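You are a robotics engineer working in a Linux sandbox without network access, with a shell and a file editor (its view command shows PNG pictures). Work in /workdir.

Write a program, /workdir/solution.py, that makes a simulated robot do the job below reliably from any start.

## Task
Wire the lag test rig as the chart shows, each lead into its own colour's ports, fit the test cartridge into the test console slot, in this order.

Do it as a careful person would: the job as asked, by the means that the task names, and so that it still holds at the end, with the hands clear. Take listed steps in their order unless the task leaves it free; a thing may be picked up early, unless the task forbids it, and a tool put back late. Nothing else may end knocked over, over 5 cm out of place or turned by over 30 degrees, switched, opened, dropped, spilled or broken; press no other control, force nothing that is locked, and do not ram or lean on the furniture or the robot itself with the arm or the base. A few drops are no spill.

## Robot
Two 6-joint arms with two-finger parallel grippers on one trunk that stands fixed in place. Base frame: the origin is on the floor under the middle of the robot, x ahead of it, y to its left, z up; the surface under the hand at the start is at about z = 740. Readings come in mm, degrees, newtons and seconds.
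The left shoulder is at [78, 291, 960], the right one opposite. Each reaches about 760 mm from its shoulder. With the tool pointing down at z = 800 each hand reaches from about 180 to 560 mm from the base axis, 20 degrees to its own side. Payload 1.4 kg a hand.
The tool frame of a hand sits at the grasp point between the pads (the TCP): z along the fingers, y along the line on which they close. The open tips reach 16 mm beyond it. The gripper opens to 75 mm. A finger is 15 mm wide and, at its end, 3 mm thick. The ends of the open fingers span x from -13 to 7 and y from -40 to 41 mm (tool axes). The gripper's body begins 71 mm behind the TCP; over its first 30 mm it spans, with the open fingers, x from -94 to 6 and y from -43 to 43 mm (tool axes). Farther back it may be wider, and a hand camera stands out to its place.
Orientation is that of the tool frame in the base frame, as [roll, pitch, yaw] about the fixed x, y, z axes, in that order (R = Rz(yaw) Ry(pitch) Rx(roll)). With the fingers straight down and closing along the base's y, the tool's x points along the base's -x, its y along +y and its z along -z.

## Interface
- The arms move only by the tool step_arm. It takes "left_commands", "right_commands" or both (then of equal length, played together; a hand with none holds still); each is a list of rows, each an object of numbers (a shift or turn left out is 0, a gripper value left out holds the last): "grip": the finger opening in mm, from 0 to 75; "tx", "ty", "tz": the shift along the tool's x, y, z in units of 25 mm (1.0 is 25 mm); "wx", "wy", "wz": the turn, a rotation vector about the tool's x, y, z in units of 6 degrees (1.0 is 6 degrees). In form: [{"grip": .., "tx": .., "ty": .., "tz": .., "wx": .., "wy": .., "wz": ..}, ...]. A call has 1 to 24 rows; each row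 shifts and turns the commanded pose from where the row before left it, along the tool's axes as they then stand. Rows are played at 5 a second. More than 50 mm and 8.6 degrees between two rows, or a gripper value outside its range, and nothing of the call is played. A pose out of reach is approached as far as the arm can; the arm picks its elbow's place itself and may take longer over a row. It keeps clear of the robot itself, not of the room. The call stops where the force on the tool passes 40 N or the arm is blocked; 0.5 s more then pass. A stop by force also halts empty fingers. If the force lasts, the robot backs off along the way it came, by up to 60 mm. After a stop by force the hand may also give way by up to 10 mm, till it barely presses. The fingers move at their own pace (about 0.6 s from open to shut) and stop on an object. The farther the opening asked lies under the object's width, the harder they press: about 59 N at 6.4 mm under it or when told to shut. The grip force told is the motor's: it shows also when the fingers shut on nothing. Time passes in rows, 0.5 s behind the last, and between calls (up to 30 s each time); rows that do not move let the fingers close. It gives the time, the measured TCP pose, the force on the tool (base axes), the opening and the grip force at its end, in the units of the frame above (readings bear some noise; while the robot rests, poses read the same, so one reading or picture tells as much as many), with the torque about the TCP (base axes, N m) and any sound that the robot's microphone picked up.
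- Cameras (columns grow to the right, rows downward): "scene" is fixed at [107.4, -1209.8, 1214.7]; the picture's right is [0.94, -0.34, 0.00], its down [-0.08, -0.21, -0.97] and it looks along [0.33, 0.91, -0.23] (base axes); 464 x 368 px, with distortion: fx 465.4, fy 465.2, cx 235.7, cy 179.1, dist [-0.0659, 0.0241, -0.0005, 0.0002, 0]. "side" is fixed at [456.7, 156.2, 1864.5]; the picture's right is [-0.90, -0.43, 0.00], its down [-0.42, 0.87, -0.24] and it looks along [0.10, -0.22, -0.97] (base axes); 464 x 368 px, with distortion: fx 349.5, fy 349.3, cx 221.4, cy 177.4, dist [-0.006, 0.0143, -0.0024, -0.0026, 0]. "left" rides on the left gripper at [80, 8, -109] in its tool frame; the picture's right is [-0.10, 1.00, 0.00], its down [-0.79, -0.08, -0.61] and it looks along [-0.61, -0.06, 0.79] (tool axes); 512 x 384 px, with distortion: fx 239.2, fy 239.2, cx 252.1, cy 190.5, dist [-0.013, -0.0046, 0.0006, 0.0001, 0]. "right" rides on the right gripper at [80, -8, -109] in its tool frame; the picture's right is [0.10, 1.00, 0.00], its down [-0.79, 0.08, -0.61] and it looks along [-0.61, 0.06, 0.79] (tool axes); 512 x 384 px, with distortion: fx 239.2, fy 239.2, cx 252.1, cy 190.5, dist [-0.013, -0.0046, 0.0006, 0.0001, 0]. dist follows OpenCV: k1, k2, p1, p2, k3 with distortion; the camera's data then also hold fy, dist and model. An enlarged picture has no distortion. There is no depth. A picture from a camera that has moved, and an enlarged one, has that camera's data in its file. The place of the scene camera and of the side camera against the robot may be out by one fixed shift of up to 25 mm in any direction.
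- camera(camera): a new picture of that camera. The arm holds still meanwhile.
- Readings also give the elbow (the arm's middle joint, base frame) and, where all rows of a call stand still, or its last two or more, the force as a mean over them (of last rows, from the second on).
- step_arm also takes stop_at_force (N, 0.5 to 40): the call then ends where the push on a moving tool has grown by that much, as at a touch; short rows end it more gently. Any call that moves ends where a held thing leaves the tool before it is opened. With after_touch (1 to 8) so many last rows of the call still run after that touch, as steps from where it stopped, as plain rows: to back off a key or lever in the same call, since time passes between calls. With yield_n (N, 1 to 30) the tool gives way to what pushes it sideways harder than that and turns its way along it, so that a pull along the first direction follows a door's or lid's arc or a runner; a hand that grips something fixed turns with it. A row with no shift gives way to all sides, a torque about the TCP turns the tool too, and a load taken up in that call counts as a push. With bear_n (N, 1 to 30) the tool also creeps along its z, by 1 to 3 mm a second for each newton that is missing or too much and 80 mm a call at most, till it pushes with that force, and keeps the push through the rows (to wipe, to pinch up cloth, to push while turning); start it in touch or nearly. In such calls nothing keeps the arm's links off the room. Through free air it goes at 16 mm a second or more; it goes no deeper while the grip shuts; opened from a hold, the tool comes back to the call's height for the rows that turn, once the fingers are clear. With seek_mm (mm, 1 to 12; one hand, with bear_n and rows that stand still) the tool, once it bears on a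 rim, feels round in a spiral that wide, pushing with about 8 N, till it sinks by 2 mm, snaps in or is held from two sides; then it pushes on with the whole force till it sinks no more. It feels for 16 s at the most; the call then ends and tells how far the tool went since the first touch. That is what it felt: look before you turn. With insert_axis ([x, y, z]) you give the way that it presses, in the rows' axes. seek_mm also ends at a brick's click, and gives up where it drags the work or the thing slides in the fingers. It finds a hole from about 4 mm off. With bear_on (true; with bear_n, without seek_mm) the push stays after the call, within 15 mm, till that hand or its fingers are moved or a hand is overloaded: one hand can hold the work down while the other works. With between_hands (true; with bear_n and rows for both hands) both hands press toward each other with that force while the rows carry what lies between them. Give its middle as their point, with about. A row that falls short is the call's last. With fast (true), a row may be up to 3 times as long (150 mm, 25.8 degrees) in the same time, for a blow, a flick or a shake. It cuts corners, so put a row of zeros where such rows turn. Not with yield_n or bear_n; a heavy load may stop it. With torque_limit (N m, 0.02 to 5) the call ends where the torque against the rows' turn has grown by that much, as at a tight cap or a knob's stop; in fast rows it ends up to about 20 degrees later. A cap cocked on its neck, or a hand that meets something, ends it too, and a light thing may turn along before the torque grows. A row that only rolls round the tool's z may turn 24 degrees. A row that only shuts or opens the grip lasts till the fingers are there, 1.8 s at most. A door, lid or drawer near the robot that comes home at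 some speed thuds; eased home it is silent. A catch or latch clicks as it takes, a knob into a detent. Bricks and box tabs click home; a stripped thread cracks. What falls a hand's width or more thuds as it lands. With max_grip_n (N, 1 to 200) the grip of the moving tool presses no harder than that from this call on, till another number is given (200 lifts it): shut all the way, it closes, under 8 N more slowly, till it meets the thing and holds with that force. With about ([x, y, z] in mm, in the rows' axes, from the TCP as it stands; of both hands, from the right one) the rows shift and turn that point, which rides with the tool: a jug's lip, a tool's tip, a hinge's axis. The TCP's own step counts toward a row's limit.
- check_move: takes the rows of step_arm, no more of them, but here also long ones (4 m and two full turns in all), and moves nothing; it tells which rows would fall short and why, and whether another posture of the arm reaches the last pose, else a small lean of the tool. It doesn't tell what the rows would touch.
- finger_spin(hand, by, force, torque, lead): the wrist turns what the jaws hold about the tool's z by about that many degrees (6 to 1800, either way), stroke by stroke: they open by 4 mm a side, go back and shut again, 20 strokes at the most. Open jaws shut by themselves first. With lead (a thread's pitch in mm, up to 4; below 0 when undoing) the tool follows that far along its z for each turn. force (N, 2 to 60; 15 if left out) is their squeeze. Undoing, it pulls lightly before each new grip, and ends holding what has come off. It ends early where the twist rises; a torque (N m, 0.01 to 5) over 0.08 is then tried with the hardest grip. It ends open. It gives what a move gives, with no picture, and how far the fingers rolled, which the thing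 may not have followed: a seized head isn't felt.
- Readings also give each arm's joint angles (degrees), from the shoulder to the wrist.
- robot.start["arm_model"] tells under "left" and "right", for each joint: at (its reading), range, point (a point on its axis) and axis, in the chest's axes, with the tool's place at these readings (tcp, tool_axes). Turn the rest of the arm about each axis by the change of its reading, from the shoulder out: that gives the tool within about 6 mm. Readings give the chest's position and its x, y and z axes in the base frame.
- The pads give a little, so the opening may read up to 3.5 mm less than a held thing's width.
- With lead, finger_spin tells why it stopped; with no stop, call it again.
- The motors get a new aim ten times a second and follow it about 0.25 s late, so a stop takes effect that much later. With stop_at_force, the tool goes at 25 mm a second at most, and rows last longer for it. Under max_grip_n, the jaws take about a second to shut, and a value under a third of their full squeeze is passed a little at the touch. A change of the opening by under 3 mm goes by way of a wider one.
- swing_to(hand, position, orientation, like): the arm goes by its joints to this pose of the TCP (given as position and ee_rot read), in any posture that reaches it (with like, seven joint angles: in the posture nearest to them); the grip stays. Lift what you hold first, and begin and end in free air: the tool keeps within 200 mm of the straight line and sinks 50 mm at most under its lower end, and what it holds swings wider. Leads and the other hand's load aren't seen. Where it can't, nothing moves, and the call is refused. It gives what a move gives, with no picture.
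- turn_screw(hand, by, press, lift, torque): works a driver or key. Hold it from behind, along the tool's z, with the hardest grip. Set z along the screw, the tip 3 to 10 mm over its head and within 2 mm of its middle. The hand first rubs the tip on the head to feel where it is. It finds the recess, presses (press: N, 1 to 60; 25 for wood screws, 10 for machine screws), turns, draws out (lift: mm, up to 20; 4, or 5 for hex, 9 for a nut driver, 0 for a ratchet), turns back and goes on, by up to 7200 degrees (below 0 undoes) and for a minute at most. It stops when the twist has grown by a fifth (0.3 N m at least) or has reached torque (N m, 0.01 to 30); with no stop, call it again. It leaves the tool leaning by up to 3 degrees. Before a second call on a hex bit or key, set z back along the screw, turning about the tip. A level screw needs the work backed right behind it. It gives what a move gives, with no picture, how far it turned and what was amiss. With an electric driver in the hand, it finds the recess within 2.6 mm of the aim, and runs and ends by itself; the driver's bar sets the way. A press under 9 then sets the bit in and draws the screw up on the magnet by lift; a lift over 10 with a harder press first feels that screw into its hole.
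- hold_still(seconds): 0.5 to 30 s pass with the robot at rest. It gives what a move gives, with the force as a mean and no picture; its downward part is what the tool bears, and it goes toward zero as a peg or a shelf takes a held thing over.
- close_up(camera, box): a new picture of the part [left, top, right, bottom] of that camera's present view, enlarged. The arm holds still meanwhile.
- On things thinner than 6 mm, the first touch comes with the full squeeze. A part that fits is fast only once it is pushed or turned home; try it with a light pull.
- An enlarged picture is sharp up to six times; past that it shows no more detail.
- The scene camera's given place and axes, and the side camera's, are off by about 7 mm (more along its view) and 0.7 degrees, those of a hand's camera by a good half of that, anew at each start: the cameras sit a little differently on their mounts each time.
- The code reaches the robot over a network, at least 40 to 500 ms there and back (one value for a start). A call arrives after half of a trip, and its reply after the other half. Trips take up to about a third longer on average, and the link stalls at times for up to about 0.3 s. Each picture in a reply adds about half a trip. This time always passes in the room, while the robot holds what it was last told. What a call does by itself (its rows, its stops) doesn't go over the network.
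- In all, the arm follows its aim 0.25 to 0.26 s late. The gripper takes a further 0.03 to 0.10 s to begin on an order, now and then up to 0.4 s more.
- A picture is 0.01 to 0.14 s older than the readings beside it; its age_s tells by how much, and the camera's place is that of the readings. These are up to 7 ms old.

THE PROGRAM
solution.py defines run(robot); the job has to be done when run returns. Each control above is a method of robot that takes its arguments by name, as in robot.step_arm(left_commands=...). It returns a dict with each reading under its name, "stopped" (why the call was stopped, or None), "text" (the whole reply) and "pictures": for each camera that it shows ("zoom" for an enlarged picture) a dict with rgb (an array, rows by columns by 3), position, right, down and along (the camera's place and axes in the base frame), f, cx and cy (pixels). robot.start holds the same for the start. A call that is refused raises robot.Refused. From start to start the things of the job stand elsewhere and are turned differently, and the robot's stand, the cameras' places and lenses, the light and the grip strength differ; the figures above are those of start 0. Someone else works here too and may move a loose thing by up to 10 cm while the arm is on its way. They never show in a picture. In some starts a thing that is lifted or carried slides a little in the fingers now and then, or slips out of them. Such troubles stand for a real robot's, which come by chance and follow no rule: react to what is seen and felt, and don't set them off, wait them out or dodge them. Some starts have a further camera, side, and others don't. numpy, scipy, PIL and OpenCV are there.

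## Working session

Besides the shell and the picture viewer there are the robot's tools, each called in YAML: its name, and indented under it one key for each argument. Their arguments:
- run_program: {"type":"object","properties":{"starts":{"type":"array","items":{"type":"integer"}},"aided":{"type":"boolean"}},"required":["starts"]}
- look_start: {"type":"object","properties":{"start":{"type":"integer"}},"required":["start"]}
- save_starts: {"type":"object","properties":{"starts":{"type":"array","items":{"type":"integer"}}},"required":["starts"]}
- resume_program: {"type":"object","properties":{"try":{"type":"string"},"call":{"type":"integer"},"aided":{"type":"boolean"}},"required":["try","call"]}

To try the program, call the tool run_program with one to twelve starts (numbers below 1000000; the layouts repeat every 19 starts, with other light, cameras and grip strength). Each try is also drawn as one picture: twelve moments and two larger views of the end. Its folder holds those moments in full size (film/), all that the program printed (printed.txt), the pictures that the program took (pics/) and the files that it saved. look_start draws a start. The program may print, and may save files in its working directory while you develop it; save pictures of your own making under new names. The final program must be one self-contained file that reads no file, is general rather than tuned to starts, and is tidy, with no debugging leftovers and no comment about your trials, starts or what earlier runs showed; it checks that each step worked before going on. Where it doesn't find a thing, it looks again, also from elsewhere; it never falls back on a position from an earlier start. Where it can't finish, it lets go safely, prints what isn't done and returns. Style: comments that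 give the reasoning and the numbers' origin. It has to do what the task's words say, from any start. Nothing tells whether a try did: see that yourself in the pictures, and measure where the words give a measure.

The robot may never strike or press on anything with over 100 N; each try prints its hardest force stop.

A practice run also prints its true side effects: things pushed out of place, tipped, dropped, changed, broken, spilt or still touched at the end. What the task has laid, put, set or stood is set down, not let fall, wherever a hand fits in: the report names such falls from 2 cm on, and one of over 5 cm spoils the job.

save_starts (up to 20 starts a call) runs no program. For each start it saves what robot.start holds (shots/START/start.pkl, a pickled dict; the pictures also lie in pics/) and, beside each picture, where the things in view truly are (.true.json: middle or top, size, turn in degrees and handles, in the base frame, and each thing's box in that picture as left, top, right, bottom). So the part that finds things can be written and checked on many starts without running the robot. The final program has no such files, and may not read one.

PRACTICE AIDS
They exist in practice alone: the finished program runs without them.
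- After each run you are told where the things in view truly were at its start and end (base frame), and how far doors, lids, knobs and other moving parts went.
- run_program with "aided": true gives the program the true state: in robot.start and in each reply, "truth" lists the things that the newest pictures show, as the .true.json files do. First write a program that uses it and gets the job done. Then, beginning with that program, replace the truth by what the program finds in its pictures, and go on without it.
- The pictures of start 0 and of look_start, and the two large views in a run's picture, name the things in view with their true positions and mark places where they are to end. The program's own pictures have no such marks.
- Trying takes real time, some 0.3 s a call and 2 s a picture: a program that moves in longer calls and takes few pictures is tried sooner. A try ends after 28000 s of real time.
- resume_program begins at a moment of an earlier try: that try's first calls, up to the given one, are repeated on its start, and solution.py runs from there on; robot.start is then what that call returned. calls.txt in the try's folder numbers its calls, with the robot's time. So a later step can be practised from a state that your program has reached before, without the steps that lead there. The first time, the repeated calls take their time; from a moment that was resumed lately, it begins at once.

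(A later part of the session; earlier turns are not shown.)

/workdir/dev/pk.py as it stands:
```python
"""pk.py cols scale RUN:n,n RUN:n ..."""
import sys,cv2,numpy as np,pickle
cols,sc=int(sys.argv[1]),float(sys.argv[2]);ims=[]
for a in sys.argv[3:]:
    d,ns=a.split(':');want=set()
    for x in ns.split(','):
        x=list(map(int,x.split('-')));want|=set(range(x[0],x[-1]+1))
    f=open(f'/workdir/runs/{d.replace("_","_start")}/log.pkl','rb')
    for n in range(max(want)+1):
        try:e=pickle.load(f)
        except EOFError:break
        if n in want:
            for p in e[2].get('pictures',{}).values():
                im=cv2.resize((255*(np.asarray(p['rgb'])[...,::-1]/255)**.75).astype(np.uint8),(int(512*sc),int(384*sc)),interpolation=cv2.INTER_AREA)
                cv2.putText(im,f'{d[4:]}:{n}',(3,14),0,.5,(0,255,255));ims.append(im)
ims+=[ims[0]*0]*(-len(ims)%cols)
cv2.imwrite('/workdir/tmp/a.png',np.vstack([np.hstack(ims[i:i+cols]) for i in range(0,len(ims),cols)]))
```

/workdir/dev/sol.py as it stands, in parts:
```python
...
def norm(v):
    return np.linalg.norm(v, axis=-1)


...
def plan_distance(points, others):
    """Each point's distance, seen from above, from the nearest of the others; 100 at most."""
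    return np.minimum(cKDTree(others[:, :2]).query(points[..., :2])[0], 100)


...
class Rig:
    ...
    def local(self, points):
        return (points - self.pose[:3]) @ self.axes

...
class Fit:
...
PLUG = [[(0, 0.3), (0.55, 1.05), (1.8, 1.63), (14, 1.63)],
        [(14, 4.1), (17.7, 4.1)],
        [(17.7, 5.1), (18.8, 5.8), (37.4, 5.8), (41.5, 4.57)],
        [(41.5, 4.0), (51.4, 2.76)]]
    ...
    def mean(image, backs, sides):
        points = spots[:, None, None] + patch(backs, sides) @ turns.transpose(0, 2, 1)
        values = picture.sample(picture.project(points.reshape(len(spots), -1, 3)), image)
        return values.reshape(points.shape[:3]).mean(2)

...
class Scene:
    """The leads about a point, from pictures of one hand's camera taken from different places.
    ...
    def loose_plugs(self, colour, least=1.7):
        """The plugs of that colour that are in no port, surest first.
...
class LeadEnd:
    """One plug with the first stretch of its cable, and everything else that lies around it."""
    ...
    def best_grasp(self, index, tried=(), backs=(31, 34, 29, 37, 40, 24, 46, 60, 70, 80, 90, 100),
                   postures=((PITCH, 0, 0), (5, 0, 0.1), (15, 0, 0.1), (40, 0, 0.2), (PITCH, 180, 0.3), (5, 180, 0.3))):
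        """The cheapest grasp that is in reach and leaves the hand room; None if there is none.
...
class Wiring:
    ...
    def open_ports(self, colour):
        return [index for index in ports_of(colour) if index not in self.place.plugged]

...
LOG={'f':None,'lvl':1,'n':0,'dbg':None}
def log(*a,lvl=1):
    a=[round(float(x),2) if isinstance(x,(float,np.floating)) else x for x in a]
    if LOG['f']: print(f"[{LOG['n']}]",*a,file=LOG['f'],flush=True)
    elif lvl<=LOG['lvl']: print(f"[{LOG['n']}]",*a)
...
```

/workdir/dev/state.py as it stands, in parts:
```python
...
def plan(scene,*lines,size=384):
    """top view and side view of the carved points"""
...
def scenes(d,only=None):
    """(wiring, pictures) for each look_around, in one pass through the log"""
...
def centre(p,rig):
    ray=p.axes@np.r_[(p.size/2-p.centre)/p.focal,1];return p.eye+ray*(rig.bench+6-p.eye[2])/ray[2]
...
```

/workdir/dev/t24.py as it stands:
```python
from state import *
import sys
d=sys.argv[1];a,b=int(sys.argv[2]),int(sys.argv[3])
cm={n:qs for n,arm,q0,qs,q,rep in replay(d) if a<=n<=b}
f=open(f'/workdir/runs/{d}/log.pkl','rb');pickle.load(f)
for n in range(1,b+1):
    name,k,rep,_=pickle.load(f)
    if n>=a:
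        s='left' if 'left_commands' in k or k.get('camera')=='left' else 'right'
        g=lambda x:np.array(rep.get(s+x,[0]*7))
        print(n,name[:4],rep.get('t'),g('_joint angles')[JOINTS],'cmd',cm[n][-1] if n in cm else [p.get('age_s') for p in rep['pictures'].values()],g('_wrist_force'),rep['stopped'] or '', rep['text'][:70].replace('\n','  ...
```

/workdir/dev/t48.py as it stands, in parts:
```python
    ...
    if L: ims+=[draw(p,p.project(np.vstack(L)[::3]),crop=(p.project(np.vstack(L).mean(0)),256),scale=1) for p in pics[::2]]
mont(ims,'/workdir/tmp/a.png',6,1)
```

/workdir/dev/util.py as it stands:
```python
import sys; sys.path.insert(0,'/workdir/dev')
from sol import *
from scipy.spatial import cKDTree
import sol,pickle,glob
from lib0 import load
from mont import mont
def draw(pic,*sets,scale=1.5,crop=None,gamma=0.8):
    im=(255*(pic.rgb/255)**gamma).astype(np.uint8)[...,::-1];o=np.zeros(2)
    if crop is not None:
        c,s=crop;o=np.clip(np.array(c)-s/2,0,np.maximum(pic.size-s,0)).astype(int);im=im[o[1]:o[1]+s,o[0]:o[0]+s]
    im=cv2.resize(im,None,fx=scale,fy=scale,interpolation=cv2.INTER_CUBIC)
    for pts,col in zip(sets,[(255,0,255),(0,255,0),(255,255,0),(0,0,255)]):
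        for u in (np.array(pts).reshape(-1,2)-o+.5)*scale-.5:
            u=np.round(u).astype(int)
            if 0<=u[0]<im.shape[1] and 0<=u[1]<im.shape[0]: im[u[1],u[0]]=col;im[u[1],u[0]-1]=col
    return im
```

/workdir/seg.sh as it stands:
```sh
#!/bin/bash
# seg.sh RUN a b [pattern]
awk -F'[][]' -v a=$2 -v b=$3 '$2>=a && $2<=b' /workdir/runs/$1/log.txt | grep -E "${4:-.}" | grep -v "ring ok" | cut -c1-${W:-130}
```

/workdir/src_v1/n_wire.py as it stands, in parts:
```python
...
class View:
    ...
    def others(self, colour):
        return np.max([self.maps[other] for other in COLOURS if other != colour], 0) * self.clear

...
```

```bash
cd /workdir/dev && cat > t49.py <<'EOF'
from state import *
sol.LOG['lvl']=0
ims=[]
for d,n in zip(sys.argv[1::2],sys.argv[2::2]):
  d=d.replace('_','_start')
  for w,col,pics in scenes(d,[int(x) for x in n.split(',')]):
    j,rig=w.place,w.rig;s=Scene(j,centre(pics[0],rig),pics)
    for pl in s.loose_plugs(col)[:len(w.open_ports(col))]:
        e=LeadEnd(j,s,col,pl);g=e.best_grasp(w.open_ports(col)[0])
        print(rig.local(pl[:3]),pl[3:],g.cost,g.back,g.entry)
        front=e.line[:g.back-8:3]
        above=e.others[e.others[:,2]>front[:,2].mean()+2]
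        print(plan_distance(front,above).round(1))
        near=e.others[plan_distance(e.others,front)<25];print(rig.local(near).round(),rig.local(front[0]))
        ims.append(cv2.resize(plan(s,e.line),None,fx=2,fy=2,interpolation=0))
cv2.imwrite('/workdir/tmp/a.png',np.hstack(ims))
EOF
python3 t49.py 025_54 203 | head -80
```

```text
[ -86.71 -597.7     5.47] [-16.27  -3.33] 0.06732874161565078 31 [ 419.17 -206.86  756.08]
[19.6 22.1 24.5 21.9 19.4 17.  14.9 13.1]
[[ -97. -615.   22.]
 [ -98. -613.   24.]
 [ -86. -590.    2.]
 [ -96. -613.   24.]
 [ -84. -590.    2.]
 [ -93. -613.   22.]
 [ -95. -611.   26.]
 [ -92. -611.   24.]
 [ -90. -611.   24.]
 [ -89. -609.   24.]
 [ -87. -609.   24.]
 [ -34. -600.   30.]
 [ -36. -600.   30.]
 [ -37. -600.   30.]
 [ -38. -600.   30.]] [ -57.01 -606.4     3.67]
```

View /workdir/tmp/a.png

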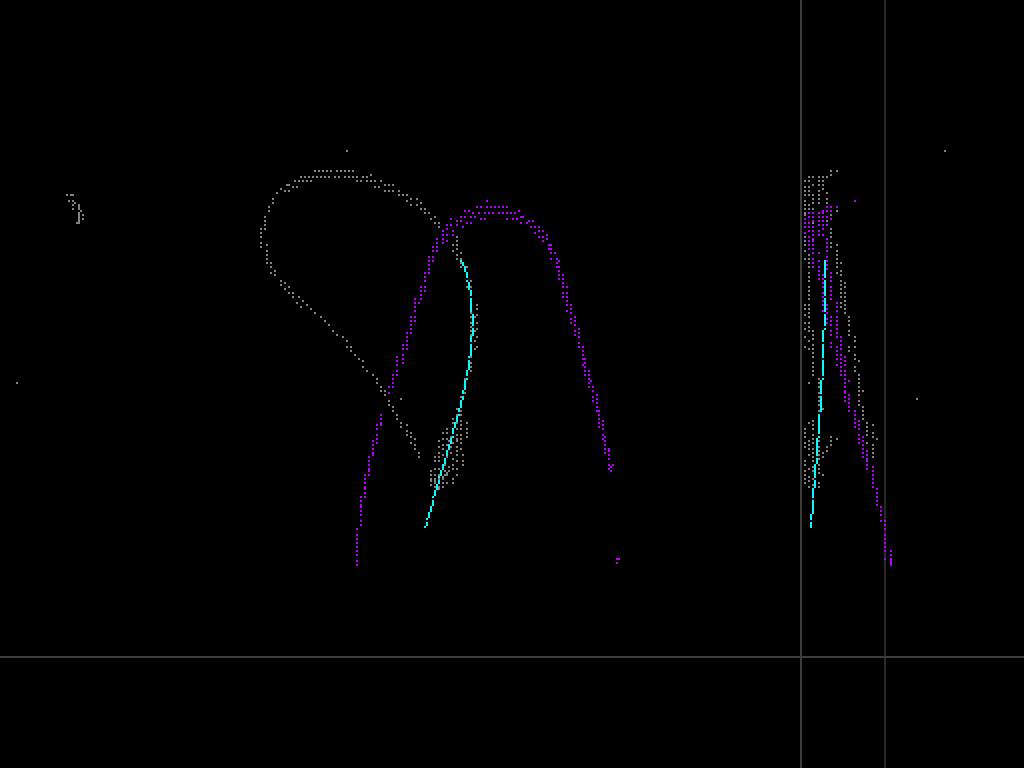

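```bash
cd /workdir && grep -nE "ORDER|PLUG|FAILED|lay anew|MAKE WAY|aside" runs/025_start69/log.txt | cut -c1-150 | grep -iE "white|ORDER|aside|anew|MAKE"; W=150 ./seg.sh 025_start69 195 251 | grep -v "nudge\|settle\|align" | head -50; python3 dev/pk.py 4 0.62 025_69:186-228
```

```text
188:[46] aside [-262.   60.    0.] [61.22 70.84]
189:[46] aside [-250.  -16.    0.] [61.22 70.84  5.69]
197:[62] ORDER ('yellow', 'white', 'green', 'blue', 'red', 'purple', 'black') [2, 2, 2, 2, 2, 1, 2]
254:[114] lay anew [-120.   -147.03    5.8 ] -0.0
274:[133] lay anew [ -90.   -137.29    5.8 ] -0.0
309:[169] PLUG white left [-141.02  -86.28    7.86] [14.01 -1.32] cost 1.71 False 90 13.0 None
318:[181] lay anew [-100.    -79.28    5.8 ] 0.0
327:[193] PLUG white left [-116.57  -91.95    8.71] [11.02 -5.34] cost 0.0 True 31 19.6 None
381:[251] FAILED next_plug no loose white plug is to be seen
413:[288] FAILED next_plug no loose white plug is to be seen
457:[331] lay anew [ -90.   -346.38    5.8 ] -28.5
614:[480] lay anew [ -80.   -429.03    5.8 ] -0.0
815:[654] aside [-274.   16.    0.] [100.   70.2]
816:[654] aside [-250.  -16.    0.] [100.    70.2   13.72]
817:[654] ORDER ('yellow', 'white', 'green', 'blue', 'red', 'purple', 'black') [0, 1, 0, 0, 0, 0, 0]
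848:[690] FAILED next_plug no loose white plug is to be seen
884:[727] PLUG white left [-150.77  -30.54    7.63] [45.67 -0.84] cost 3.22 False 60 13.0 -2.0
894:[742] lay anew [-80.   -44.54   5.8 ] 0.0
902:[754] PLUG white left [-75.84 -43.16   6.49] [10.26 -0.11] cost 0.0 True 31 19.6 None
[196] hover [-0.19  0.73  1.11] -0.03 0.92 165
[198] down [ 0.28 -0.88  0.19]
[199] closed 9.9
[199] lift [0. 0. 0.] 43.29
[201] hold [ 0.24  0.08  1.06  0.12 -1.97] 0.81 0.79
[201] snag 0.0
[206] hold [-0.85  0.18  1.66  0.14 -2.25] 0.82 0.89
[206]   ring 3 [0.89 0.71] 0.09
[210] feel [4.01 0.62 1.83]
[211] push 8 [9.42 1.38 1.82] 
[212] SOUND heard snap
[212] push 11 [14.46  1.33  2.1 ] snap
[215] CKPT
[227]   plug white [-150.45  -31.92    8.25] [42.24 -0.71] 1.92 0.94
[227]   plug white [-150.43  -31.91    8.24] [42.25 -0.72] 2.07 0.95
[227]   plug white [29.53 93.76  6.66] [-134.6     0.23] 0.89 0.18
[227]   plug white [-150.44  -31.92    8.25] [42.24 -0.72] 1.81 0.94
[239]   plug white [-196.58 -209.78    5.19] [165.92   1.21] 1.14 0.43
[239]   plug white [  8.43 100.44   6.45] [-97.2   0.9] 0.9 0.04
[239]   plug white [-2.54 95.57  7.14] [-0.24 -0.21] 1.07 0.25
[239]   plug white [-192.5  -210.36    5.77] [173.91  -2.4 ] 1.27 0.46
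[251]   plug white [-145.89  153.28    6.13] [-163.96    2.46] 1.54 0.31
[251]   plug white [-124.05  155.68    5.5 ] [15.45  2.31] 1.22 0.3
[251]   plug white [-7.8  95.19  6.92] [-182.63    5.6 ] 0.93 0.2
[251]   plug white [-139.25  157.02    4.89] [11.91  2.83] 1.27 0.17
[251]   plug white [-76.3  130.89  34.55] [-156.75   -0.62] 0.96 0.0
[251] FAILED next_plug no loose white plug is to be seen
```

View /workdir/tmp/a.png

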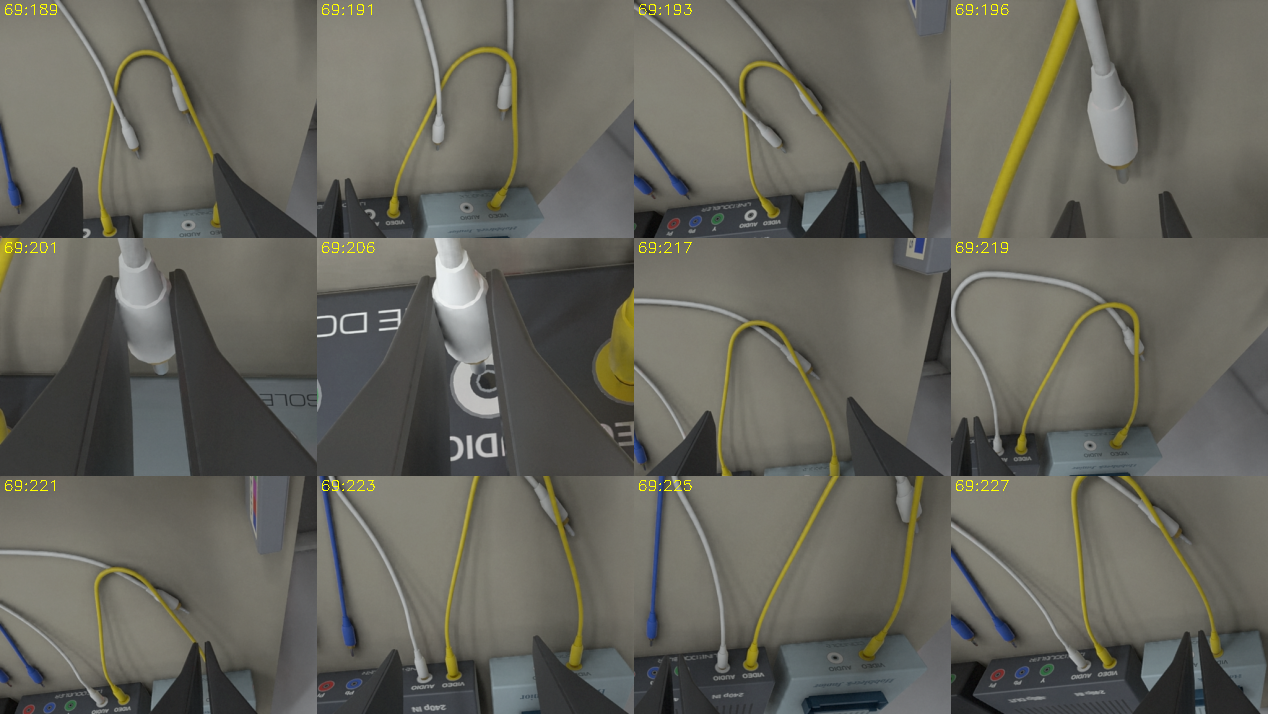

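```bash
cd /workdir && W=230 ./seg.sh 025_start73 120 146 | grep -v "nudge\|settle\|align\| plug " | head -40; echo; W=230 ./seg.sh 025_start65 625 670 | grep -v "nudge\|settle\|align\| plug " | head -50; echo; W=150 ./seg.sh 025_start62 400 480 | grep -v "nudge\|align\| plug " | head -90
```

```text
[120] push 17 [6.48 0.26 1.58] 
[121] push 19 [6.65 0.25 1.6 ] 
[130]   port 2 [ 7.2   0.06 -0.45] 0.97 1.0
[130] CHECK 2 7.2
[130] PLUG yellow left [ -23.8 -135.    29.5] [0.03 0.  ] cost 0.0 True 31 19.6 None
[133] hover [-1.09  1.04 -1.12] -0.57 0.87 145
[134] down [-0.14  0.21 -0.33]
[135] closed 10.0
[136] push 8 [ 8.9  -1.17  0.27] 
[137] push 11 [ 9.48 -1.09  0.31] 
[138] push 13 [ 9.83 -0.98  0.47] 
[139] push 15 [10.43 -0.77  0.8 ] 
[140] push 17 [10.6  -0.82  0.89] 
[141] STOP ['t: 246.8', "left joints allow a turn about the tool's z of: [130.0, -110.0]", 'stops so far: 1', 'stopped in row 5 (left hand): the arm was blocked; the commanded pose is now the measured one']
[141] FAILED next_plug left arm: stopped in row 5 (left hand): the arm was blocked; the commanded pose is now the measured one
[144] CKPT

[625]   port 4 [13.99 -0.13  0.  ] 0.92 1.0
[625] CHECK 4 13.99
[625]   port 5 [13.2  -0.33 -0.08] 0.91 1.0
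[625] CHECK 5 13.2
[625]   port 6 [14.02 -0.01  0.03] 0.95 1.0
[625] CHECK 6 14.02
[625] CKPT
[631]   port 0 [13.72  0.5  -0.17] 0.97 1.0
[631] CHECK 0 13.72
[631]   port 1 [13.36  0.8  -0.26] 0.95 0.51
[631] CHECK 1 13.36
[631]   port 2 [13.78  0.23 -0.03] 0.94 1.0
[631] CHECK 2 13.78
[631]   port 3 [13.23  0.43 -0.13] 0.95 0.5
[631] CHECK 3 13.23
[634] standing [0.42 0.52 0.29 0.26] 0.84
[637] took 15.2 [-1.29  0.    1.16  0.    0.28  0.  ]
[639] carried [-1.37 -0.18  1.73  0.18  0.48  0.05] 0.9 [0.2  0.16 0.45 0.1  0.23 0.24]
[639] CKPT
[639] enter 13.5
[642] carried [-1.58 -0.09  2.12  0.13  0.46  0.05] 0.88 [0.18 0.16 0.5  0.09 0.23 0.24]
[642] slot [ 1.   -0.59  0.02] 0.53 [ 0.8   2.91 11.81] 0.21 [  2.25  57.7   44.7   65.95  90.87 -89.3 ]
[651] carried [-1.76 -0.01  2.2   0.16  0.52  0.09] 0.84 [0.2  0.16 0.57 0.1  0.25 0.24]
[651] slot [-0.22  0.59 -0.04] 0.78 [ 0.73  0.39 -7.47] -0.13 [  2.28  58.59  47.37  63.21  90.27 -89.29]
[653] STOP ['t: 997.0', "left hand out of reach, approached as far as the arm can: row 1 (row 1: the arm can't take that pose from this posture; short by 0.0 mm and 3.0 degrees)", "left joints allow a turn about the tool's z of: [
[653] FAILED fit left arm: the robot holds the hand off
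[659] resync [ 0.17  2.15 -3.07  1.41  0.22  0.21]
[661] seat [-0.56  0.54  1.52 -0.11 -0.21 -0.36] 0.82 [0.28 0.14 0.13 0.16 0.3  0.33]
[664] SOUND heard snap
[664] press 30 6 [-1.75 -2.32 -0.33] snap [-3.6  0.5  8.5]
[665] press 30 10 [-2.18 -2.72 -0.41] snap [ 1.8 -0.3 14.8]
[669] seat [-0.69  0.12 -0.21 -0.07 -0.14 -0.32] 0.81 [0.27 0.15 0.14 0.18 0.29 0.33]
[670] END real 1317.76 cpu 57.95

[403] hold [-1.32  0.18 -0.38  0.04 -0.62] 0.8 0.55
[403]   ring 10 [ 0.02 -0.26] 0.24
[403]   settle [ 1.94 -2.96 -0.95] [0. 0. 0.]
[404]   settle [ 0.54 -0.65 -0.87] [0.54 0.73 0.34]
[405]   settle [ 0.17 -0.22  0.52] [0.78 0.83 0.41]
[407] feel [ 1.1  -2.13 -1.56]
[408] push 8 [ 9.63 -2.82  0.97] 
[409] SOUND heard snap
[409] push 11 [14.88 -3.99  1.25] snap
[412] CKPT
[418] PORT 12
[418] PLUG black right [ -48.01 -631.73    6.42] [-28.95  -1.24] cost 0.0 True 31 19.6 None
[421] hover [-1.02 -0.02 -0.3 ] -0.52 0.72 169
[421]   settle [-0.19  1.11 -0.  ] [-0.01 -0.28  0.42]
[422]   settle [ 0.23  0.9  -0.06] [-0.33 -0.37  0.45]
[423] down [0.24 0.25 2.06]
[424] closed 10.1
[424] lift [0. 0. 0.] 29.58
[426] hold [-0.54  0.01 -0.01 -0.26 -1.21] 0.84 0.95
[426] snag 0.03
[429] hold [-1.94 -0.09  0.85 -0.   -1.78] 0.8 0.89
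[429]   ring 12 [ 0.16 -0.72] 0.16
[429]   settle [ 2.11 -2.88 -2.78] [0. 0. 0.]
[430]   settle [-0.24 -1.46  2.87] [ 0.92 -1.12  0.24]
[431]   settle [ 0.25 -0.86 -0.44] [ 1.15 -1.65  0.29]
[432]   settle [-0.02 -0.34  0.54] [ 1.37 -1.49  0.36]
[434] feel [-2.79 -1.92 -3.86]
[436] hold [-1.28 -0.03  0.41 -0.1  -1.41] 0.9 0.95
[436]   ring 12 [-0.47 -0.55] 0.13
[436] MISS [-2.4  -1.16 -3.78] [ 0.   -0.97 -4.84]
[440] hold [-2.01 -0.16  0.92 -0.11 -1.78] 0.75 0.74
[440]   ring 12 [ 0.21 -0.8 ] 0.15
[440]   settle [ 1.44 -3.01 -1.63] [0. 0. 0.]
[441]   settle [ 0.96 -1.46 -0.21] [0.2  0.73 0.2 ]
[442]   settle [-0.03  0.08 -0.38] [0.52 1.59 0.44]
[444] feel [-2.44 -1.87 -2.36]
[446] hold [-1.62 -0.09  0.62 -0.1  -1.63] 0.86 0.68
[446]   ring 12 [ 0.14 -0.39] 0.15
[446] MISS [-2.48 -1.18 -2.58] [-0.   -0.98 -3.6 ]
[450] hold [-2.22 -0.17  1.02 -0.06 -1.94] 0.77 0.68
[450]   ring 12 [ 0.09 -1.04] 0.16
[450]   settle [ 1.05 -3.17 -1.21] [0. 0. 0.]
[451]   settle [ 0.42 -0.92  0.04] [0.55 0.62 0.28]
[452]   settle [ 0.2  -0.27 -0.16] [0.73 0.88 0.41]
[454] feel [-2.75 -1.78 -2.93]
[456] hold [-1.22 -0.    0.38 -0.04 -1.28] 0.9 0.9
[456]   ring 12 [-0.26 -0.66] 0.15
[456] MISS [-2.38 -1.16 -2.85] [ 0.   -0.97 -3.84]
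[460] hold [-1.88 -0.13  0.82 -0.09 -1.7 ] 0.78 0.74
[460]   ring 12 [ 0.12 -0.7 ] 0.14
[460]   settle [ 0.9  -3.4  -0.69] [0. 0. 0.]
[461]   settle [ 0.36 -0.93 -0.54] [0.65 0.53 0.39]
[462]   settle [0.07 0.03 0.18] [0.78 0.8  0.53]
[464] feel [-2.73 -2.14 -3.25]
[466] hold [-1.29 -0.02  0.43 -0.08 -1.31] 0.9 0.85
[466]   ring 12 [ 0.05 -0.97] 0.14
[466] MISS [-2.59 -1.3  -3.11] [-0.   -1.09 -4.19]
[470] hold [-2.21 -0.15  1.03  0.01 -1.86] 0.76 0.84
[470]   ring 12 [-0.02 -0.86] 0.17
[470]   settle [ 0.94 -2.12 -1.02] [0. 0. 0.]
[471]   settle [ 0.65 -2.19 -0.  ] [ 0.05  0.63 -0.02]
[472]   settle [ 0.16  0.74 -0.54] [0.81 0.8  0.41]
[473]   settle [-0.12  0.32 -0.02] [0.18 1.25 1.59]
[475] feel [-2.85 -3.1  -3.15]
[477] hold [-1.35 -0.04  0.47 -0.1  -1.36] 0.87 0.8
[477]   ring 12 [-1.14 -0.66] 0.14
[477] MISS [-2.46 -2.09 -3.06] [ 0.   -1.9  -4.08]
[479] FAILED next_plug the pin does not find its hole
```

```bash
cd /workdir && cat src/r_fit.py src/g_cartridge.py
```

```text
# ------------------------------------------------------------------------- fitting the cartridge
PAD_MIDDLE = np.array([-7.0, 0, 0])             # tool frame; it is put at CARRY_AT on the cartridge
CARRY_AT = (HEIGHT - 12) * Z


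def carried(values):
    """Foot and axes, in the tool frame, of a cartridge that is that far off the intended hold."""
    axes = hand_axes(0).T @ rot(values[3:])
    return PAD_MIDDLE + hand_axes(0).T @ values[:3] - axes @ CARRY_AT, axes


def carried_in(picture, values):
    foot, axes = carried(values)
    return picture.from_tool(foot), picture.tool @ axes


class Fitting:
    """The cartridge's way into the slot. The console is the leftmost casing: this is the left arm's work."""

    def __init__(self, place):
        self.place, self.rig, self.arm = place, place.rig, place.left
        self.hold = np.zeros(6)
        self.in_slot = self.home = False

    def pose_for(self, foot, axes):
        point, own = carried(self.hold)
        return putting(point, foot, axes @ own.T)

    def foot(self):
        return self.arm.where(carried(self.hold)[0])

    def see_standing(self):
        """With the hand over it, measure where the cartridge stands; returns whether it does."""
        place = self.place
        picture = place.zoom(self.arm, place.cartridge[:3] + 45 * Z, 2.5)
        fit = Fit([(picture, picture.clear(1))], standing, cartridge_outline, place.cartridge, [4, 4, 1, 4], 4)
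        log("standing", fit.values - place.cartridge, fit.share())  # DEV
        # Against the dark floor only half of its outline shows; that will do if it is right where expected.
        stands = fit.share() > 0.42 + 0.13 * ramp(norm(fit.values - place.cartridge), 2, 5)
        if stands:
            place.cartridge = fit.values
        return stands

    def go_over(self):
        place = self.place
        place.cartridge[3] = (place.cartridge[3] + 120) % 180 - 120     # both faces are alike
        origin, axes = standing(None, place.cartridge)
        place.travel(self.arm, self.pose_for(origin + 45 * Z, axes), grip=50)
        return self.see_standing()

    def see_hold(self, reach=4):
        picture = self.place.zoom(self.arm, self.arm.where(carried(self.hold)[0] + [25, 0, -15]), 3)
        picture.gap = THICKNESS
        view = [(picture, picture.clear(0.5))]
        fit = Fit(view, carried_in, cartridge_outline, self.hold, [3, 0.4, 1, 0.3, 0.3, 0.3], reach)
        if fit.share() < 0.6:                   # the light is poor, or it has slid or turned in the fingers
            slid = max((Fit(view, carried_in, cartridge_outline, self.hold + [x, 0, z, 0, 0, 0], [3, 0.4, 3, 0.5, 3, 0.5], 4)
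                        for x in (-6, 0, 6) for z in (-6, 0)), key=Fit.share)
            fit = slid if slid.share() > fit.share() + 0.15 else fit
        log("carried", fit.values, fit.share(), fit.doubt)  # DEV
        if fit.share() < 0.3 or not self.place.has_cartridge(self.arm):
            raise Failed("the cartridge does not show between the fingers")
        self.hold = fit.values
        return picture

    def take(self):
        place, arm = self.place, self.arm
        if place.has_cartridge(arm):            # after a failure: it may have slid in the fingers unseen
            self.set_down(place.cartridge)
        self.hold = np.zeros(6)
        if place.cartridge is None or not self.go_over():
            place.find_cartridge()
            if not self.go_over():
                raise Failed("the cartridge no longer shows where it stood")
        origin, axes = standing(None, place.cartridge)
        arm.move(self.pose_for(origin + 32 * Z, axes), self.pose_for(origin, axes), step=8, rest=3)
        arm.settle(PAD_MIDDLE, origin + CARRY_AT, axes @ hand_axes(0), 1.0, np.diag([0.3, 1, 0.2]) @ axes.T, 3)
        arm.play([], grip=THICKNESS + 6, rest=1)
        arm.grip(0)
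        p, r = arm.pose()
        self.hold = np.r_[hand_axes(0) @ ((origin + CARRY_AT - p) @ r - PAD_MIDDLE),
                          rotvec(hand_axes(0) @ r.T @ axes)] * [1, 0, 1, 0, 1, 0]
        log("took", arm.gap, self.hold)  # DEV
        if not place.has_cartridge(arm):
            raise Failed("the fingers have not got the cartridge")
        arm.shift(25 * Z, step=8)
        self.see_hold()

    def find_spot(self, plugs):
        """Where the leads of these plugs won't sweep the cartridge over as they are wired: on bare
        bench in the near left corner, or None if it is best off where it stands."""
        place, rig = self.place, self.rig
        # A loose lead reaches 200 mm behind its plugs. It swings sideways, and a little back, as they are turned.
        leads = np.array([plug[:3] - back * level(plug[3]) for plug in plugs for back in range(-30, 201, 10)]
                         + [rig.port(0) - 100 * X])
        swept = np.linspace(leads, leads - np.outer(rig.local(leads)[:, 1] + 110, [0.15, 1, 0]), 25).reshape(-1, 3)
        corner = rig.world([-270, 0, 0])
        place.face(self.arm, corner, 330)
        picture = place.zoom(self.arm, corner, 1.5)
        points = rig.world(grid(0 * X, X, np.arange(-344.0, -150, 2), Y, np.arange(-150.0, 92, 2)))
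        bench = colour_maps(rig.balanced(picture), picture.focal[0] / 330)["bench"] * picture.clear(2)
        bench = np.pad(picture.sample(picture.project(points[1:-1, 1:-1]), bench) > 0.5, 1)
        x, y, _ = np.moveaxis(rig.local(points), -1, 0)
        here = place.cartridge[:3] + np.arange(-35, 36)[:, None] * level(place.cartridge[3])
        blocks = place.room(*place.home_pose(0, np.zeros(5), -20), 22, 0) < 2
        options = [(-50 if blocks else plan_distance(here, swept).min(), None)]
        for crosswise in (0, 1):
            bare, clear = (ndimage.minimum_filter1d(distance, int(LENGTH - THICKNESS) // 2, crosswise)
                           for distance in (ndimage.distance_transform_edt(bench, 2), plan_distance(points, swept)))
            merit = np.minimum(clear, 70 - 20 * crosswise) + 1.2 * np.minimum(bare - 28, 0) + (y - x - 280) / 50
            # The hand's camera has to stay clear of the shelf post; crosswise it points right at it.
            merit[(bare < 16) | (x > -230) | (y < -70) | (y > (-16 if crosswise else 62))] = -99
            for row in np.argsort(-merit.max(1)):
                spot = np.r_[points[row, merit[row].argmax()], rig.pose[3] - 90 * crosswise]
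                if self.arm.reaches(*self.pose_for(*standing(None, spot))):
                    options.append((merit[row].max(), spot))
                    break
            log("aside", rig.local(spot[:3]), np.array([o[0] for o in options]))  # DEV
        return max(options, key=lambda option: option[0])[1]

    def stand_aside(self, plugs):
        """Carry the cartridge out of the leads' way, if need be."""
        if self.place.has_cartridge(self.arm):  # it did not get there, so it goes back
            return self.set_down(self.place.cartridge)
        self.place.find_cartridge()
        spot = self.find_spot(plugs)
        if spot is not None:
            self.take()
            self.set_down(spot)

    def set_down(self, spot):
        arm, (origin, axes) = self.arm, standing(None, spot)
        self.place.use(arm)
        over = np.r_[origin[:2], max(self.foot()[2], origin[2] + 25)]
        arm.move(self.pose_for(over, axes), self.pose_for(origin + 20 * Z, axes), step=20)
        self.see_hold()
        for height in (11, 4, -3):              # if it has slid down in the fingers, it lands early
            arm.move(self.pose_for(origin + height * Z, axes), step=3, rest=3)
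            if self.foot()[2] > origin[2] + height + 7:
                break
        self.place.cartridge = np.r_[self.foot()[:2], spot[2:]]
        log("stood", self.foot() - origin)  # DEV
        arm.grip(50)
        arm.shift(48 * Z, step=12, rest=3)
        if not self.see_standing():
            raise Failed("the cartridge does not stand where it was put")

    def off_slot(self):
        """From one picture that shows both: the foot's place from the middle of the slot's mouth."""
        picture = self.see_hold(2)
        foot, axes = carried_in(picture, self.hold)
        view = [(picture, picture.clear(0.7, [foot + CASE @ axes.T]))]
        fit = max((Fit(view, standing, slot_outline, np.r_[self.rig.world(SLOT_AT + x * X), self.rig.pose[3] + 90],
                       [2, 2, 0.5, 0.5], 2.5) for x in (-4, 0, 4)), key=Fit.share)
        log("slot", fit.values[:3] - self.rig.world(SLOT_AT), fit.share(), foot - fit.values[:3] - SLOT_RIM * Z, wrap(heading(axes[:, 0]) - fit.values[3] + 180), self.arm.q)  # DEV
        if fit.share() < 0.45:
            raise Failed("the slot does not show under the cartridge")
        return foot - fit.values[:3] - SLOT_RIM * Z

    def enter(self):
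        """Set the foot into the slot. At the edge of reach the hand has to lean, and the cartridge with it."""
        rig, arm, shoulder = self.rig, self.arm, np.eye(6)[1]
        mouth = rig.world(SLOT_AT + SLOT_RIM * Z)
        for lean in np.arange(4, 16.1, 0.5):
            axes = rig.axes @ rot(-lean * Y) @ rot(-90 * Z)
            if arm.reaches(*self.pose_for(mouth + [4, 0, 8], axes)):
                break
        log("enter", lean)  # DEV
        self.place.use(arm)
        arm.move(self.pose_for(np.r_[self.foot()[:2], mouth[2] + 20], arm.pose()[1] @ carried(self.hold)[1]),
                 self.pose_for(mouth + [-50, 0, 25], axes), step=25, rest=1)
        for _ in range(4):
            arm.move(self.pose_for(mouth + [0, 0, 18], axes), self.pose_for(mouth + [3, 0, 10], axes), step=7, rest=3)
            offset = self.off_slot()
            point, mouth = carried(self.hold)[0], self.foot() - offset
            # The shoulder alone swings it down exactly: 14 mm, and 1.5 degrees more to press with 4 N.
            lever = arm.jacobian(arm.q, point)[:3, 1]
            swing = unit(lever)
            arm.settle(point, mouth + X - 9 * swing, self.pose_for(mouth, axes)[1], 0.8,
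                       np.eye(3) - 0.8 * np.outer(swing, swing), 6, 0.5)
            start, lead = arm.at_rest, (FRICTION[1] + 14 / norm(lever) + 1.5) * shoulder
            arm.heard = ""
            arm.play([start + share * lead for share in np.linspace(0.4, 1, 6)], rest=1)
            for size in (1.8, 3.0):
                # The rim's chamfer takes it from 3 mm off, if a dwindling wiggle overcomes the friction.
                arm.play([start + lead + size * (1 - a / 15) * np.array([0, 0, 0, np.cos(a), np.sin(a), np.sin(1.5 * a)])
                          for a in range(16)])
                offset = self.off_slot()
                if offset[2] < -3.5 and abs(offset[0]) < 2.5 and abs(offset[1]) < -0.7 * offset[2]:
                    return self.let_in(lean)
            arm.ease_to(start - 2 * shoulder)
            if offset[2] > 4.5:
                raise Failed("the cartridge lands sooner than it should")
        raise Failed("the cartridge does not enter the slot")

    def let_in(self, lean):
        """Loosen the grip while the wrist tips the cartridge upright, so that it slides down the slot."""
        arm = self.arm
        angle = CARRY_AT[2] * np.radians(lean) / norm(arm.jacobian(arm.q)[:3, 3])
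        arm.ease_to(arm.at_rest - (angle + FRICTION[3]) * np.eye(6)[3])
        self.in_slot = True
        arm.grip(THICKNESS + 12)
        self.place.zoom(arm, arm.where(carried(self.hold)[0] + [25, 0, -15]), 3)  # DEV
        self.place.let_go(arm)

    def seat(self):
        """How high the cartridge's foot is over the slot's floor, seen from the front."""
        place, slot = self.place, self.rig.world(SLOT_AT)
        place.face(self.arm, slot + 23 * Z, 230, tilt=58)
        picture = place.zoom(self.arm, slot + 13 * Z, 2.5)
        self.rig.align(picture, place.plugged)
        fit = max((Fit([(picture, picture.clear(1))], lambda _, v: (slot + v[:3], self.rig.axes @ rot(v[3:]) @ rot(90 * Z)),
                       cartridge_outline, [0, 0, z, 0, 0, 0], [0.7, 1, 4, 2, 3, 0.5], 3) for z in (0, 4, 8)), key=Fit.share)
        log("seat", fit.values, fit.share(), fit.doubt)  # DEV
        if fit.share() < 0.5:
            self.in_slot = False
            raise Failed("the cartridge does not show in the slot")
        return fit.values[2]

    def press_home(self):
        """Press on its top with the shut fingers till it snaps in; before that it stands 1.4 mm higher."""
        arm, before = self.arm, self.seat()
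        top = self.rig.world(SLOT_AT + (HEIGHT + before) * Z)
        for pitch in range(15, 60, 3):
            over, axes = putting(FINGERTIP, top + 20 * Z, hand_axes(pitch))
            if arm.reaches(over + 10 * X, axes):
                break
        arm.move((over - 70 * X, axes), (over, axes), grip=1, step=20, rest=3)
        arm.move(putting(FINGERTIP, top, axes), step=5, rest=3)
        for force in (6, 10, 15, 20, 25):
            arm.ease_to(arm.pressing(FINGERTIP, -force * Z, 3, 1), rest=2)
            log("press", pitch, force, arm.where(FINGERTIP) - top, arm.heard, arm.force)  # DEV
            if "snap" in arm.heard and force >= 10:
                break
        arm.ease_to(arm.at_rest)
        arm.shift([-3, 0, 25], [-70, 0, 30], step=12)
        self.home = self.seat() < (2 if "snap" in arm.heard else min(before - 0.9, 1))
        if not self.home:
            raise Failed("the cartridge does not snap in")

    def fit(self):
        if not self.in_slot:
            self.take()
            ckpt(self, None)  # DEV
            self.enter()
        self.press_home()


# ------------------------------------------------------------------------ the cartridge and slot
# The cartridge's frame: origin in the middle of its foot, x along it, z up. Both faces bear a
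# label with a row of colour bars, whose hues are listed from left to right.
LENGTH, THICKNESS, HEIGHT = 85.5, 16.0, 66.5
BALL = unit(np.array([v for v in itertools.product((-1.0, 0, 1), repeat=3) if any(v)]))
HALF = np.array([LENGTH, THICKNESS, HEIGHT]) / 2
CASE = (box_corners(1.5 - HALF, HALF - 1.5)[:, None] + 1.5 * BALL).reshape(-1, 3) + HALF * Z
LABEL = [box_corners((-35.4, -8, 30.5), (35.4, -8.01, 60.9)), box_corners((-23.1, -8, 44.8), (32, -8.01, 58.1))]
BAR_HUES = (54, 180, 125, 305, 0, 232)
BARS = np.array([(-18.5 + 9.18 * k, -8, 51.5) for k in range(6)])
# The slot, in the rig's frame: a collar of four walls, the long ones cut lower but for their ends.
# It leaves the cartridge half a millimetre on each side.
SLOT_AT, SLOT_RIM = np.array([54.0, -18, 54.5]), 16.1
COLLAR_WALLS = [box_corners(*corners) * [end, side, 1] for end in (-1, 1) for side in (-1, 1)
                for corners in ([(0, 8.3, 0), (43.6, 12.3, 13.1)], [(35.2, 8.3, 0), (43.6, 12.3, SLOT_RIM)],
                                [(43.6, 0, 0), (47.6, 8.3, SLOT_RIM)])]


def standing(_, values):
    """Origin and axes from position (3) and heading."""
    return values[:3], rot(values[3] * Z)


def cartridge_outline(picture, origin, axes):
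    """The case's outline (part 0), and that of the label if it is turned to the camera (part 1)."""
    side = unit(picture.eye - origin) @ axes[:, 1]
    pieces = [CASE] + [piece * [-np.sign(side), -np.sign(side), 1] for piece in LABEL if abs(side) > 0.2]
    points, normals, _ = zip(*(outline(picture, [origin + piece @ axes.T]) for piece in pieces))
    parts = np.arange(sum(map(len, points))) >= len(points[0])
    return np.vstack(points), np.vstack(normals), parts


def slot_outline(picture, origin, axes):
    return outline(picture, [origin + wall @ axes.T for wall in COLLAR_WALLS])


def find_label(picture, rgb, bench):
    """Position and heading of a cartridge standing on the bench, told by its bars; or None."""
    bars = [ramp(hue_strength(rgb, hue), 0.2, 0.35) * picture.clear(2) for hue in BAR_HUES]
    region = grid(picture.eye * [1, 1, 0] + (bench + BARS[0, 2]) * Z, X, np.arange(-400.0, 400, 1.5),
                  Y, np.arange(-400.0, 400, 1.5))
    magenta = picture.sample(picture.project(region), bars[3])          # nothing else has this hue
    spots = region[magenta > max(0.4, np.sort(magenta, None)[-2000] - 1e-3)][:9000]
    if not len(spots):
        return None
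    yaws = np.arange(-180.0, 180, 3)
    turns = np.array([rot(yaw * Z) for yaw in yaws])
    score = sum(picture.sample(picture.project(spots[:, None] + turns @ (at + shift - BARS[3])), bar)
                for at, bar in zip(BARS, bars) for shift in box_corners((-3, 0, -4), (3, 0, 4))[[0, 1, 4, 5]]) / 24
    spot, turn = np.unravel_index(score.argmax(), score.shape)
    log("  label", score.max(), lvl=2)  # DEV
    return np.r_[spots[spot] - turns[turn] @ BARS[3], yaws[turn]] if score.max() > 0.55 else None
```

```bash
cd /workdir && cat > dev/t50.py <<'EOF'
import glob,re,numpy as np
np.set_printoptions(precision=1,suppress=True,linewidth=200)
n=0
for d in sorted(glob.glob('/workdir/runs/02[0-9]_*')):
    seq=[]
    for l in open(d+'/log.txt'):
        if ' PLUG ' in l or 'CKPT' in l:
            if any(np.linalg.norm(s[1])>3 for s in seq): print(d[-11:],name,' '.join(f'{s[0]:.1f}{s[1][1:]}' for s in seq))
            seq=[];name=l[:22].strip()
        if 'MISS' in l:
            v=[np.array(x.split(),float) for x in re.findall(r'\[([^\]]*)\]',l)[1:]]
            seq.append((v[0][0],v[1]))
EOF
python3 dev/t50.py; grep -h "arm was blocked" runs/02*/log.txt | grep FAILED | wc -l;  grep -l "arm was blocked" runs/02*/log.txt; W=150 ./seg.sh 025_start73 100 121 | grep -v "nudge\|settle\|align\| plug "; grep -n "CHECK 2 \|PORT 2\|PLUG yellow" runs/025_start73/log.txt
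```

```text
020_start22 [442] PLUG black right -0.8[-1.6 -2.6] -0.6[-0.1 -2.1]
020_start23 [94] PLUG white left [ 1.1[-3.1  2.7] 1.2[-3.3  2.6] 0.8[-0.3 -0.6] 1.1[-3.2  2.7]
020_start23 [471] PLUG black right 3.0[0.1 3.3]
020_start35 [377] PLUG blue left [ 0.5[ 2.8 -1.2]
023_start41 [371] PLUG blue right -0.1[-2.8 -1.6] -0.4[-2.9 -1.3]
023_start43 [265] PLUG green left 2.2[-3.   0.1]
023_start43 [308] PLUG red right [ -0.3[-0.7 -2. ] -0.2[ 3.2 -0.8]
023_start43 [490] PLUG purple righ -0.6[-2.1 -2.5] -0.3[-1.7 -2.3] -0.6[ 2.5 -1.4]
023_start45 [450] PLUG red right [ -1.6[-3.2 -3.3] -1.8[-0.5 -3.8] -1.2[-2.4 -2.9] -1.2[-1.8 -1.8]
023_start46 [215] PLUG red right [ 0.1[-1.9 -2.6]
023_start46 [432] PLUG blue right -2.1[-1.9 -3. ] -0.8[-1.9 -2.1]
023_start51 [388] PLUG green left -1.0[3.4 0. ] -0.9[ 3.  -0.2]
023_start51 [470] PLUG green left -0.1[ 3.  -0.8] 0.2[ 3.3 -0.1]
023_start54 [199] PLUG black right -25.3[-102.9  -10.3]
023_start54 [248] PLUG black right 1.4[-3.2 -1.4]
023_start55 [52] PLUG white left [ -0.6[ 1.7 -2.8] 0.4[ 0.1 -0.4]
024_start47 [428] PLUG yellow left 0.0[ 2.3 -2. ] -0.1[ 0.3 -2.7]
024_start47 [470] PLUG white left 0.1[ 2.7 -2.1] 1.4[-0.1  0.1]
024_start47 [513] PLUG white left -0.4[ 2.2 -2.2]
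024_start47 [583] PLUG green left 0.3[ 2.6 -1.5]
024_start49 [293] PLUG purple righ -1.8[-2.  -2.3]
024_start49 [366] PLUG purple righ -1.9[-0.3 -3. ] -1.8[-2. -3.] -0.6[-0.  -1.1] -0.4[ 0.1 -0.8] -0.3[ 0.1 -0.4]
024_start49 [604] PLUG blue left [ -0.0[ 1.2 -2.1] 0.1[-2.7 -2.4]
024_start50 [476] PLUG purple righ -1.8[-1.  -3.3] -1.2[-1.4 -2.9] -1.4[-2.4 -2.3] -1.6[-3.  -2.2]
024_start50 [575] PLUG black right -0.9[-2.2 -2.6] 0.3[-0.4 -0.2] 0.7[-0.3  0.2]
025_start60 [529] PLUG blue left [ 0.8[ 1.8 -1.9] 0.5[-2.9 -1.9]
025_start62 [418] PLUG black right -2.4[-1.  -4.8] -2.5[-1.  -3.6] -2.4[-1.  -3.8] -2.6[-1.1 -4.2] -2.5[-1.9 -4.1]
2
runs/023_start54/log.txt
runs/025_start73/log.txt
[101] down [-0.72 -0.13  1.34]
[102] closed 10.0
[102] lift [0. 0. 0.] 30.2
[104] hold [ 0.84 -0.01 -0.51 -0.36  0.24] 0.91 0.86
[104] snag 0.0
[107] hold [-0.17  0.03 -0.21 -0.38  9.71] 0.8 0.6
[107]   ring 2 [0.1  0.21] 0.1
[115] feel [ 1.94 -0.22  0.91]
[116] push 8 [3.58 0.13 0.99] 
[117] push 11 [5.25 0.44 1.43] 
[118] push 13 [6.59 0.41 1.7 ] 
[119] push 15 [6.4  0.26 1.5 ] 
[120] push 17 [6.48 0.26 1.58] 
[121] push 19 [6.65 0.25 1.6 ] 
217:[69] PLUG yellow left [ -65.23 -112.37    6.  ] [ 6.4  -0.41] cost 0.0 True 31 19.6 None
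244:[96] PORT 2
245:[96] PLUG yellow left [ -56.12 -154.65    5.71] [-30.57   0.11] cost 0.0 True 31 19.6 None
281:[130] CHECK 2 7.2
282:[130] PLUG yellow left [ -23.8 -135.    29.5] [0.03 0.  ] cost 0.0 True 31 19.6 None
843:[680] CHECK 2 11.96
846:[680] PLUG yellow left [ -20.5 -135.    29.5] [0.03 0.  ] cost 0.0 True 31 19.6 None
```

```bash
cd /workdir && python3 dev/t24.py 025_start65 650 659 | cut -c1-220; grep -h "out of reach" runs/02[3-5]*/log.txt | cut -c1-200;  W=150 ./seg.sh 025_start73 680 700 | grep -v "nudge\|settle\|align\| plug "
```

```text
650 step 993.7 [  2.3  58.4  47.7  63.1  90.3 -89.3] cmd [  2.34  62.62  45.4   65.28  89.91 -89.4 ] [-10.    1.1   4.6]  
651 clos None [0 0 0 0 0 0] cmd [0.043] [0 0 0 0 0 0 0]  
652 step 995.2 [  2.4  58.2  47.9  62.8  90.4 -89.3] cmd [  2.35  60.03  45.37  61.    90.27 -89.29] [ 5.3 -0.8  3.9]  
653 step 997.0 [  2.3  58.3  47.8  63.   90.4 -89.3] cmd [  2.35  60.03  45.37  61.    90.27 -89.29] [ 1.  -0.5  0.1]  
654 step 998.1 [  2.3  60.2  41.3  66.3  90.4 -89.3] cmd [  2.29  58.61  46.52  61.51  90.4  -89.3 ] [-14.8   0.6  -1.1]  
655 step 999.3 [  2.3  60.7  40.4  67.1  90.4 -89.3] cmd [  2.29  58.61  46.52  61.51  90.4  -89.3 ] [-16.1   1.4  -1.3]  
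656 step 1002.4 [  2.6  33.6  75.4  53.6  90.7 -89.2] cmd [  2.82  29.77  81.31  47.62  91.34 -88.85] [9.6 0.4 1.8]  
657 step 1007.4 [  7.5  -3.7 106.1  73.2  91.7   6.3] cmd [  6.89  -7.72 112.93  67.94  91.08   5.94] [ 4.4 -1.8  1.1]  
658 step 1009.2 [ 11.5  -8.9 103.1  69.1  86.9   1.6] cmd [ 11.99 -13.38 108.65  62.91  86.3    0.92] [-0.9  1.2 -3.2]  
659 step 1011.0 [  7.6  -5.4 106.3  72.7  90.3   5.7] cmd [  6.89  -7.72 112.93  67.94  91.08   5.94] [-0.2  0.2  2.8]  
[197] STOP ['t: 307.6', "left hand out of reach, approached as far as the arm can: row 4 (row 4: the arm would meet the robot's body; short by 40.0 mm and 2.0 degrees)", "left joints allow a turn abou
[198] STOP ['t: 308.4', "left hand out of reach, approached as far as the arm can: row 1 (row 1: the arm would meet the robot's body; short by 4.0 mm and 1.0 degrees)", "left joints allow a turn about
[225] STOP ['t: 348.2', "left hand out of reach, approached as far as the arm can: row 3 (row 3: the arm would meet the robot's body; short by 23.0 mm and 1.0 degrees)", "left joints allow a turn abou
[653] STOP ['t: 997.0', "left hand out of reach, approached as far as the arm can: row 1 (row 1: the arm can't take that pose from this posture; short by 0.0 mm and 3.0 degrees)", "left joints allow a
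[680]   port 0 [13.32  0.35 -0.18] 0.95 1.0
[680] CHECK 0 13.32
[680]   port 1 [13.06  0.77  0.26] 0.98 0.66
[680] CHECK 1 13.06
[680]   port 2 [11.96  0.2   0.13] 0.98 1.0
[680] CHECK 2 11.96
[680]   port 3 [13.74  0.39  0.15] 0.93 0.62
[680] CHECK 3 13.74
[680] PLUG yellow left [ -20.5 -135.    29.5] [0.03 0.  ] cost 0.0 True 31 19.6 None
[683] hover [1.05 0.44 0.06] 0.38 0.88 124
[685] down [-1.45 -0.86 -1.18]
[686] closed 10.0
[687] SOUND heard snap
[687] push 8 [12.69 -0.62  0.45] snap
[693] standing [ 0.   -0.95  0.94 -0.31] 0.88
[698] took 15.2 [-0.31  0.   -0.72  0.    0.37 -0.  ]
[700] carried [-0.42 -0.23 -0.98 -0.24  0.47 -0.19] 0.78 [0.28 0.16 0.81 0.13 0.21 0.21]
[700] CKPT
[700] enter 4.0
```

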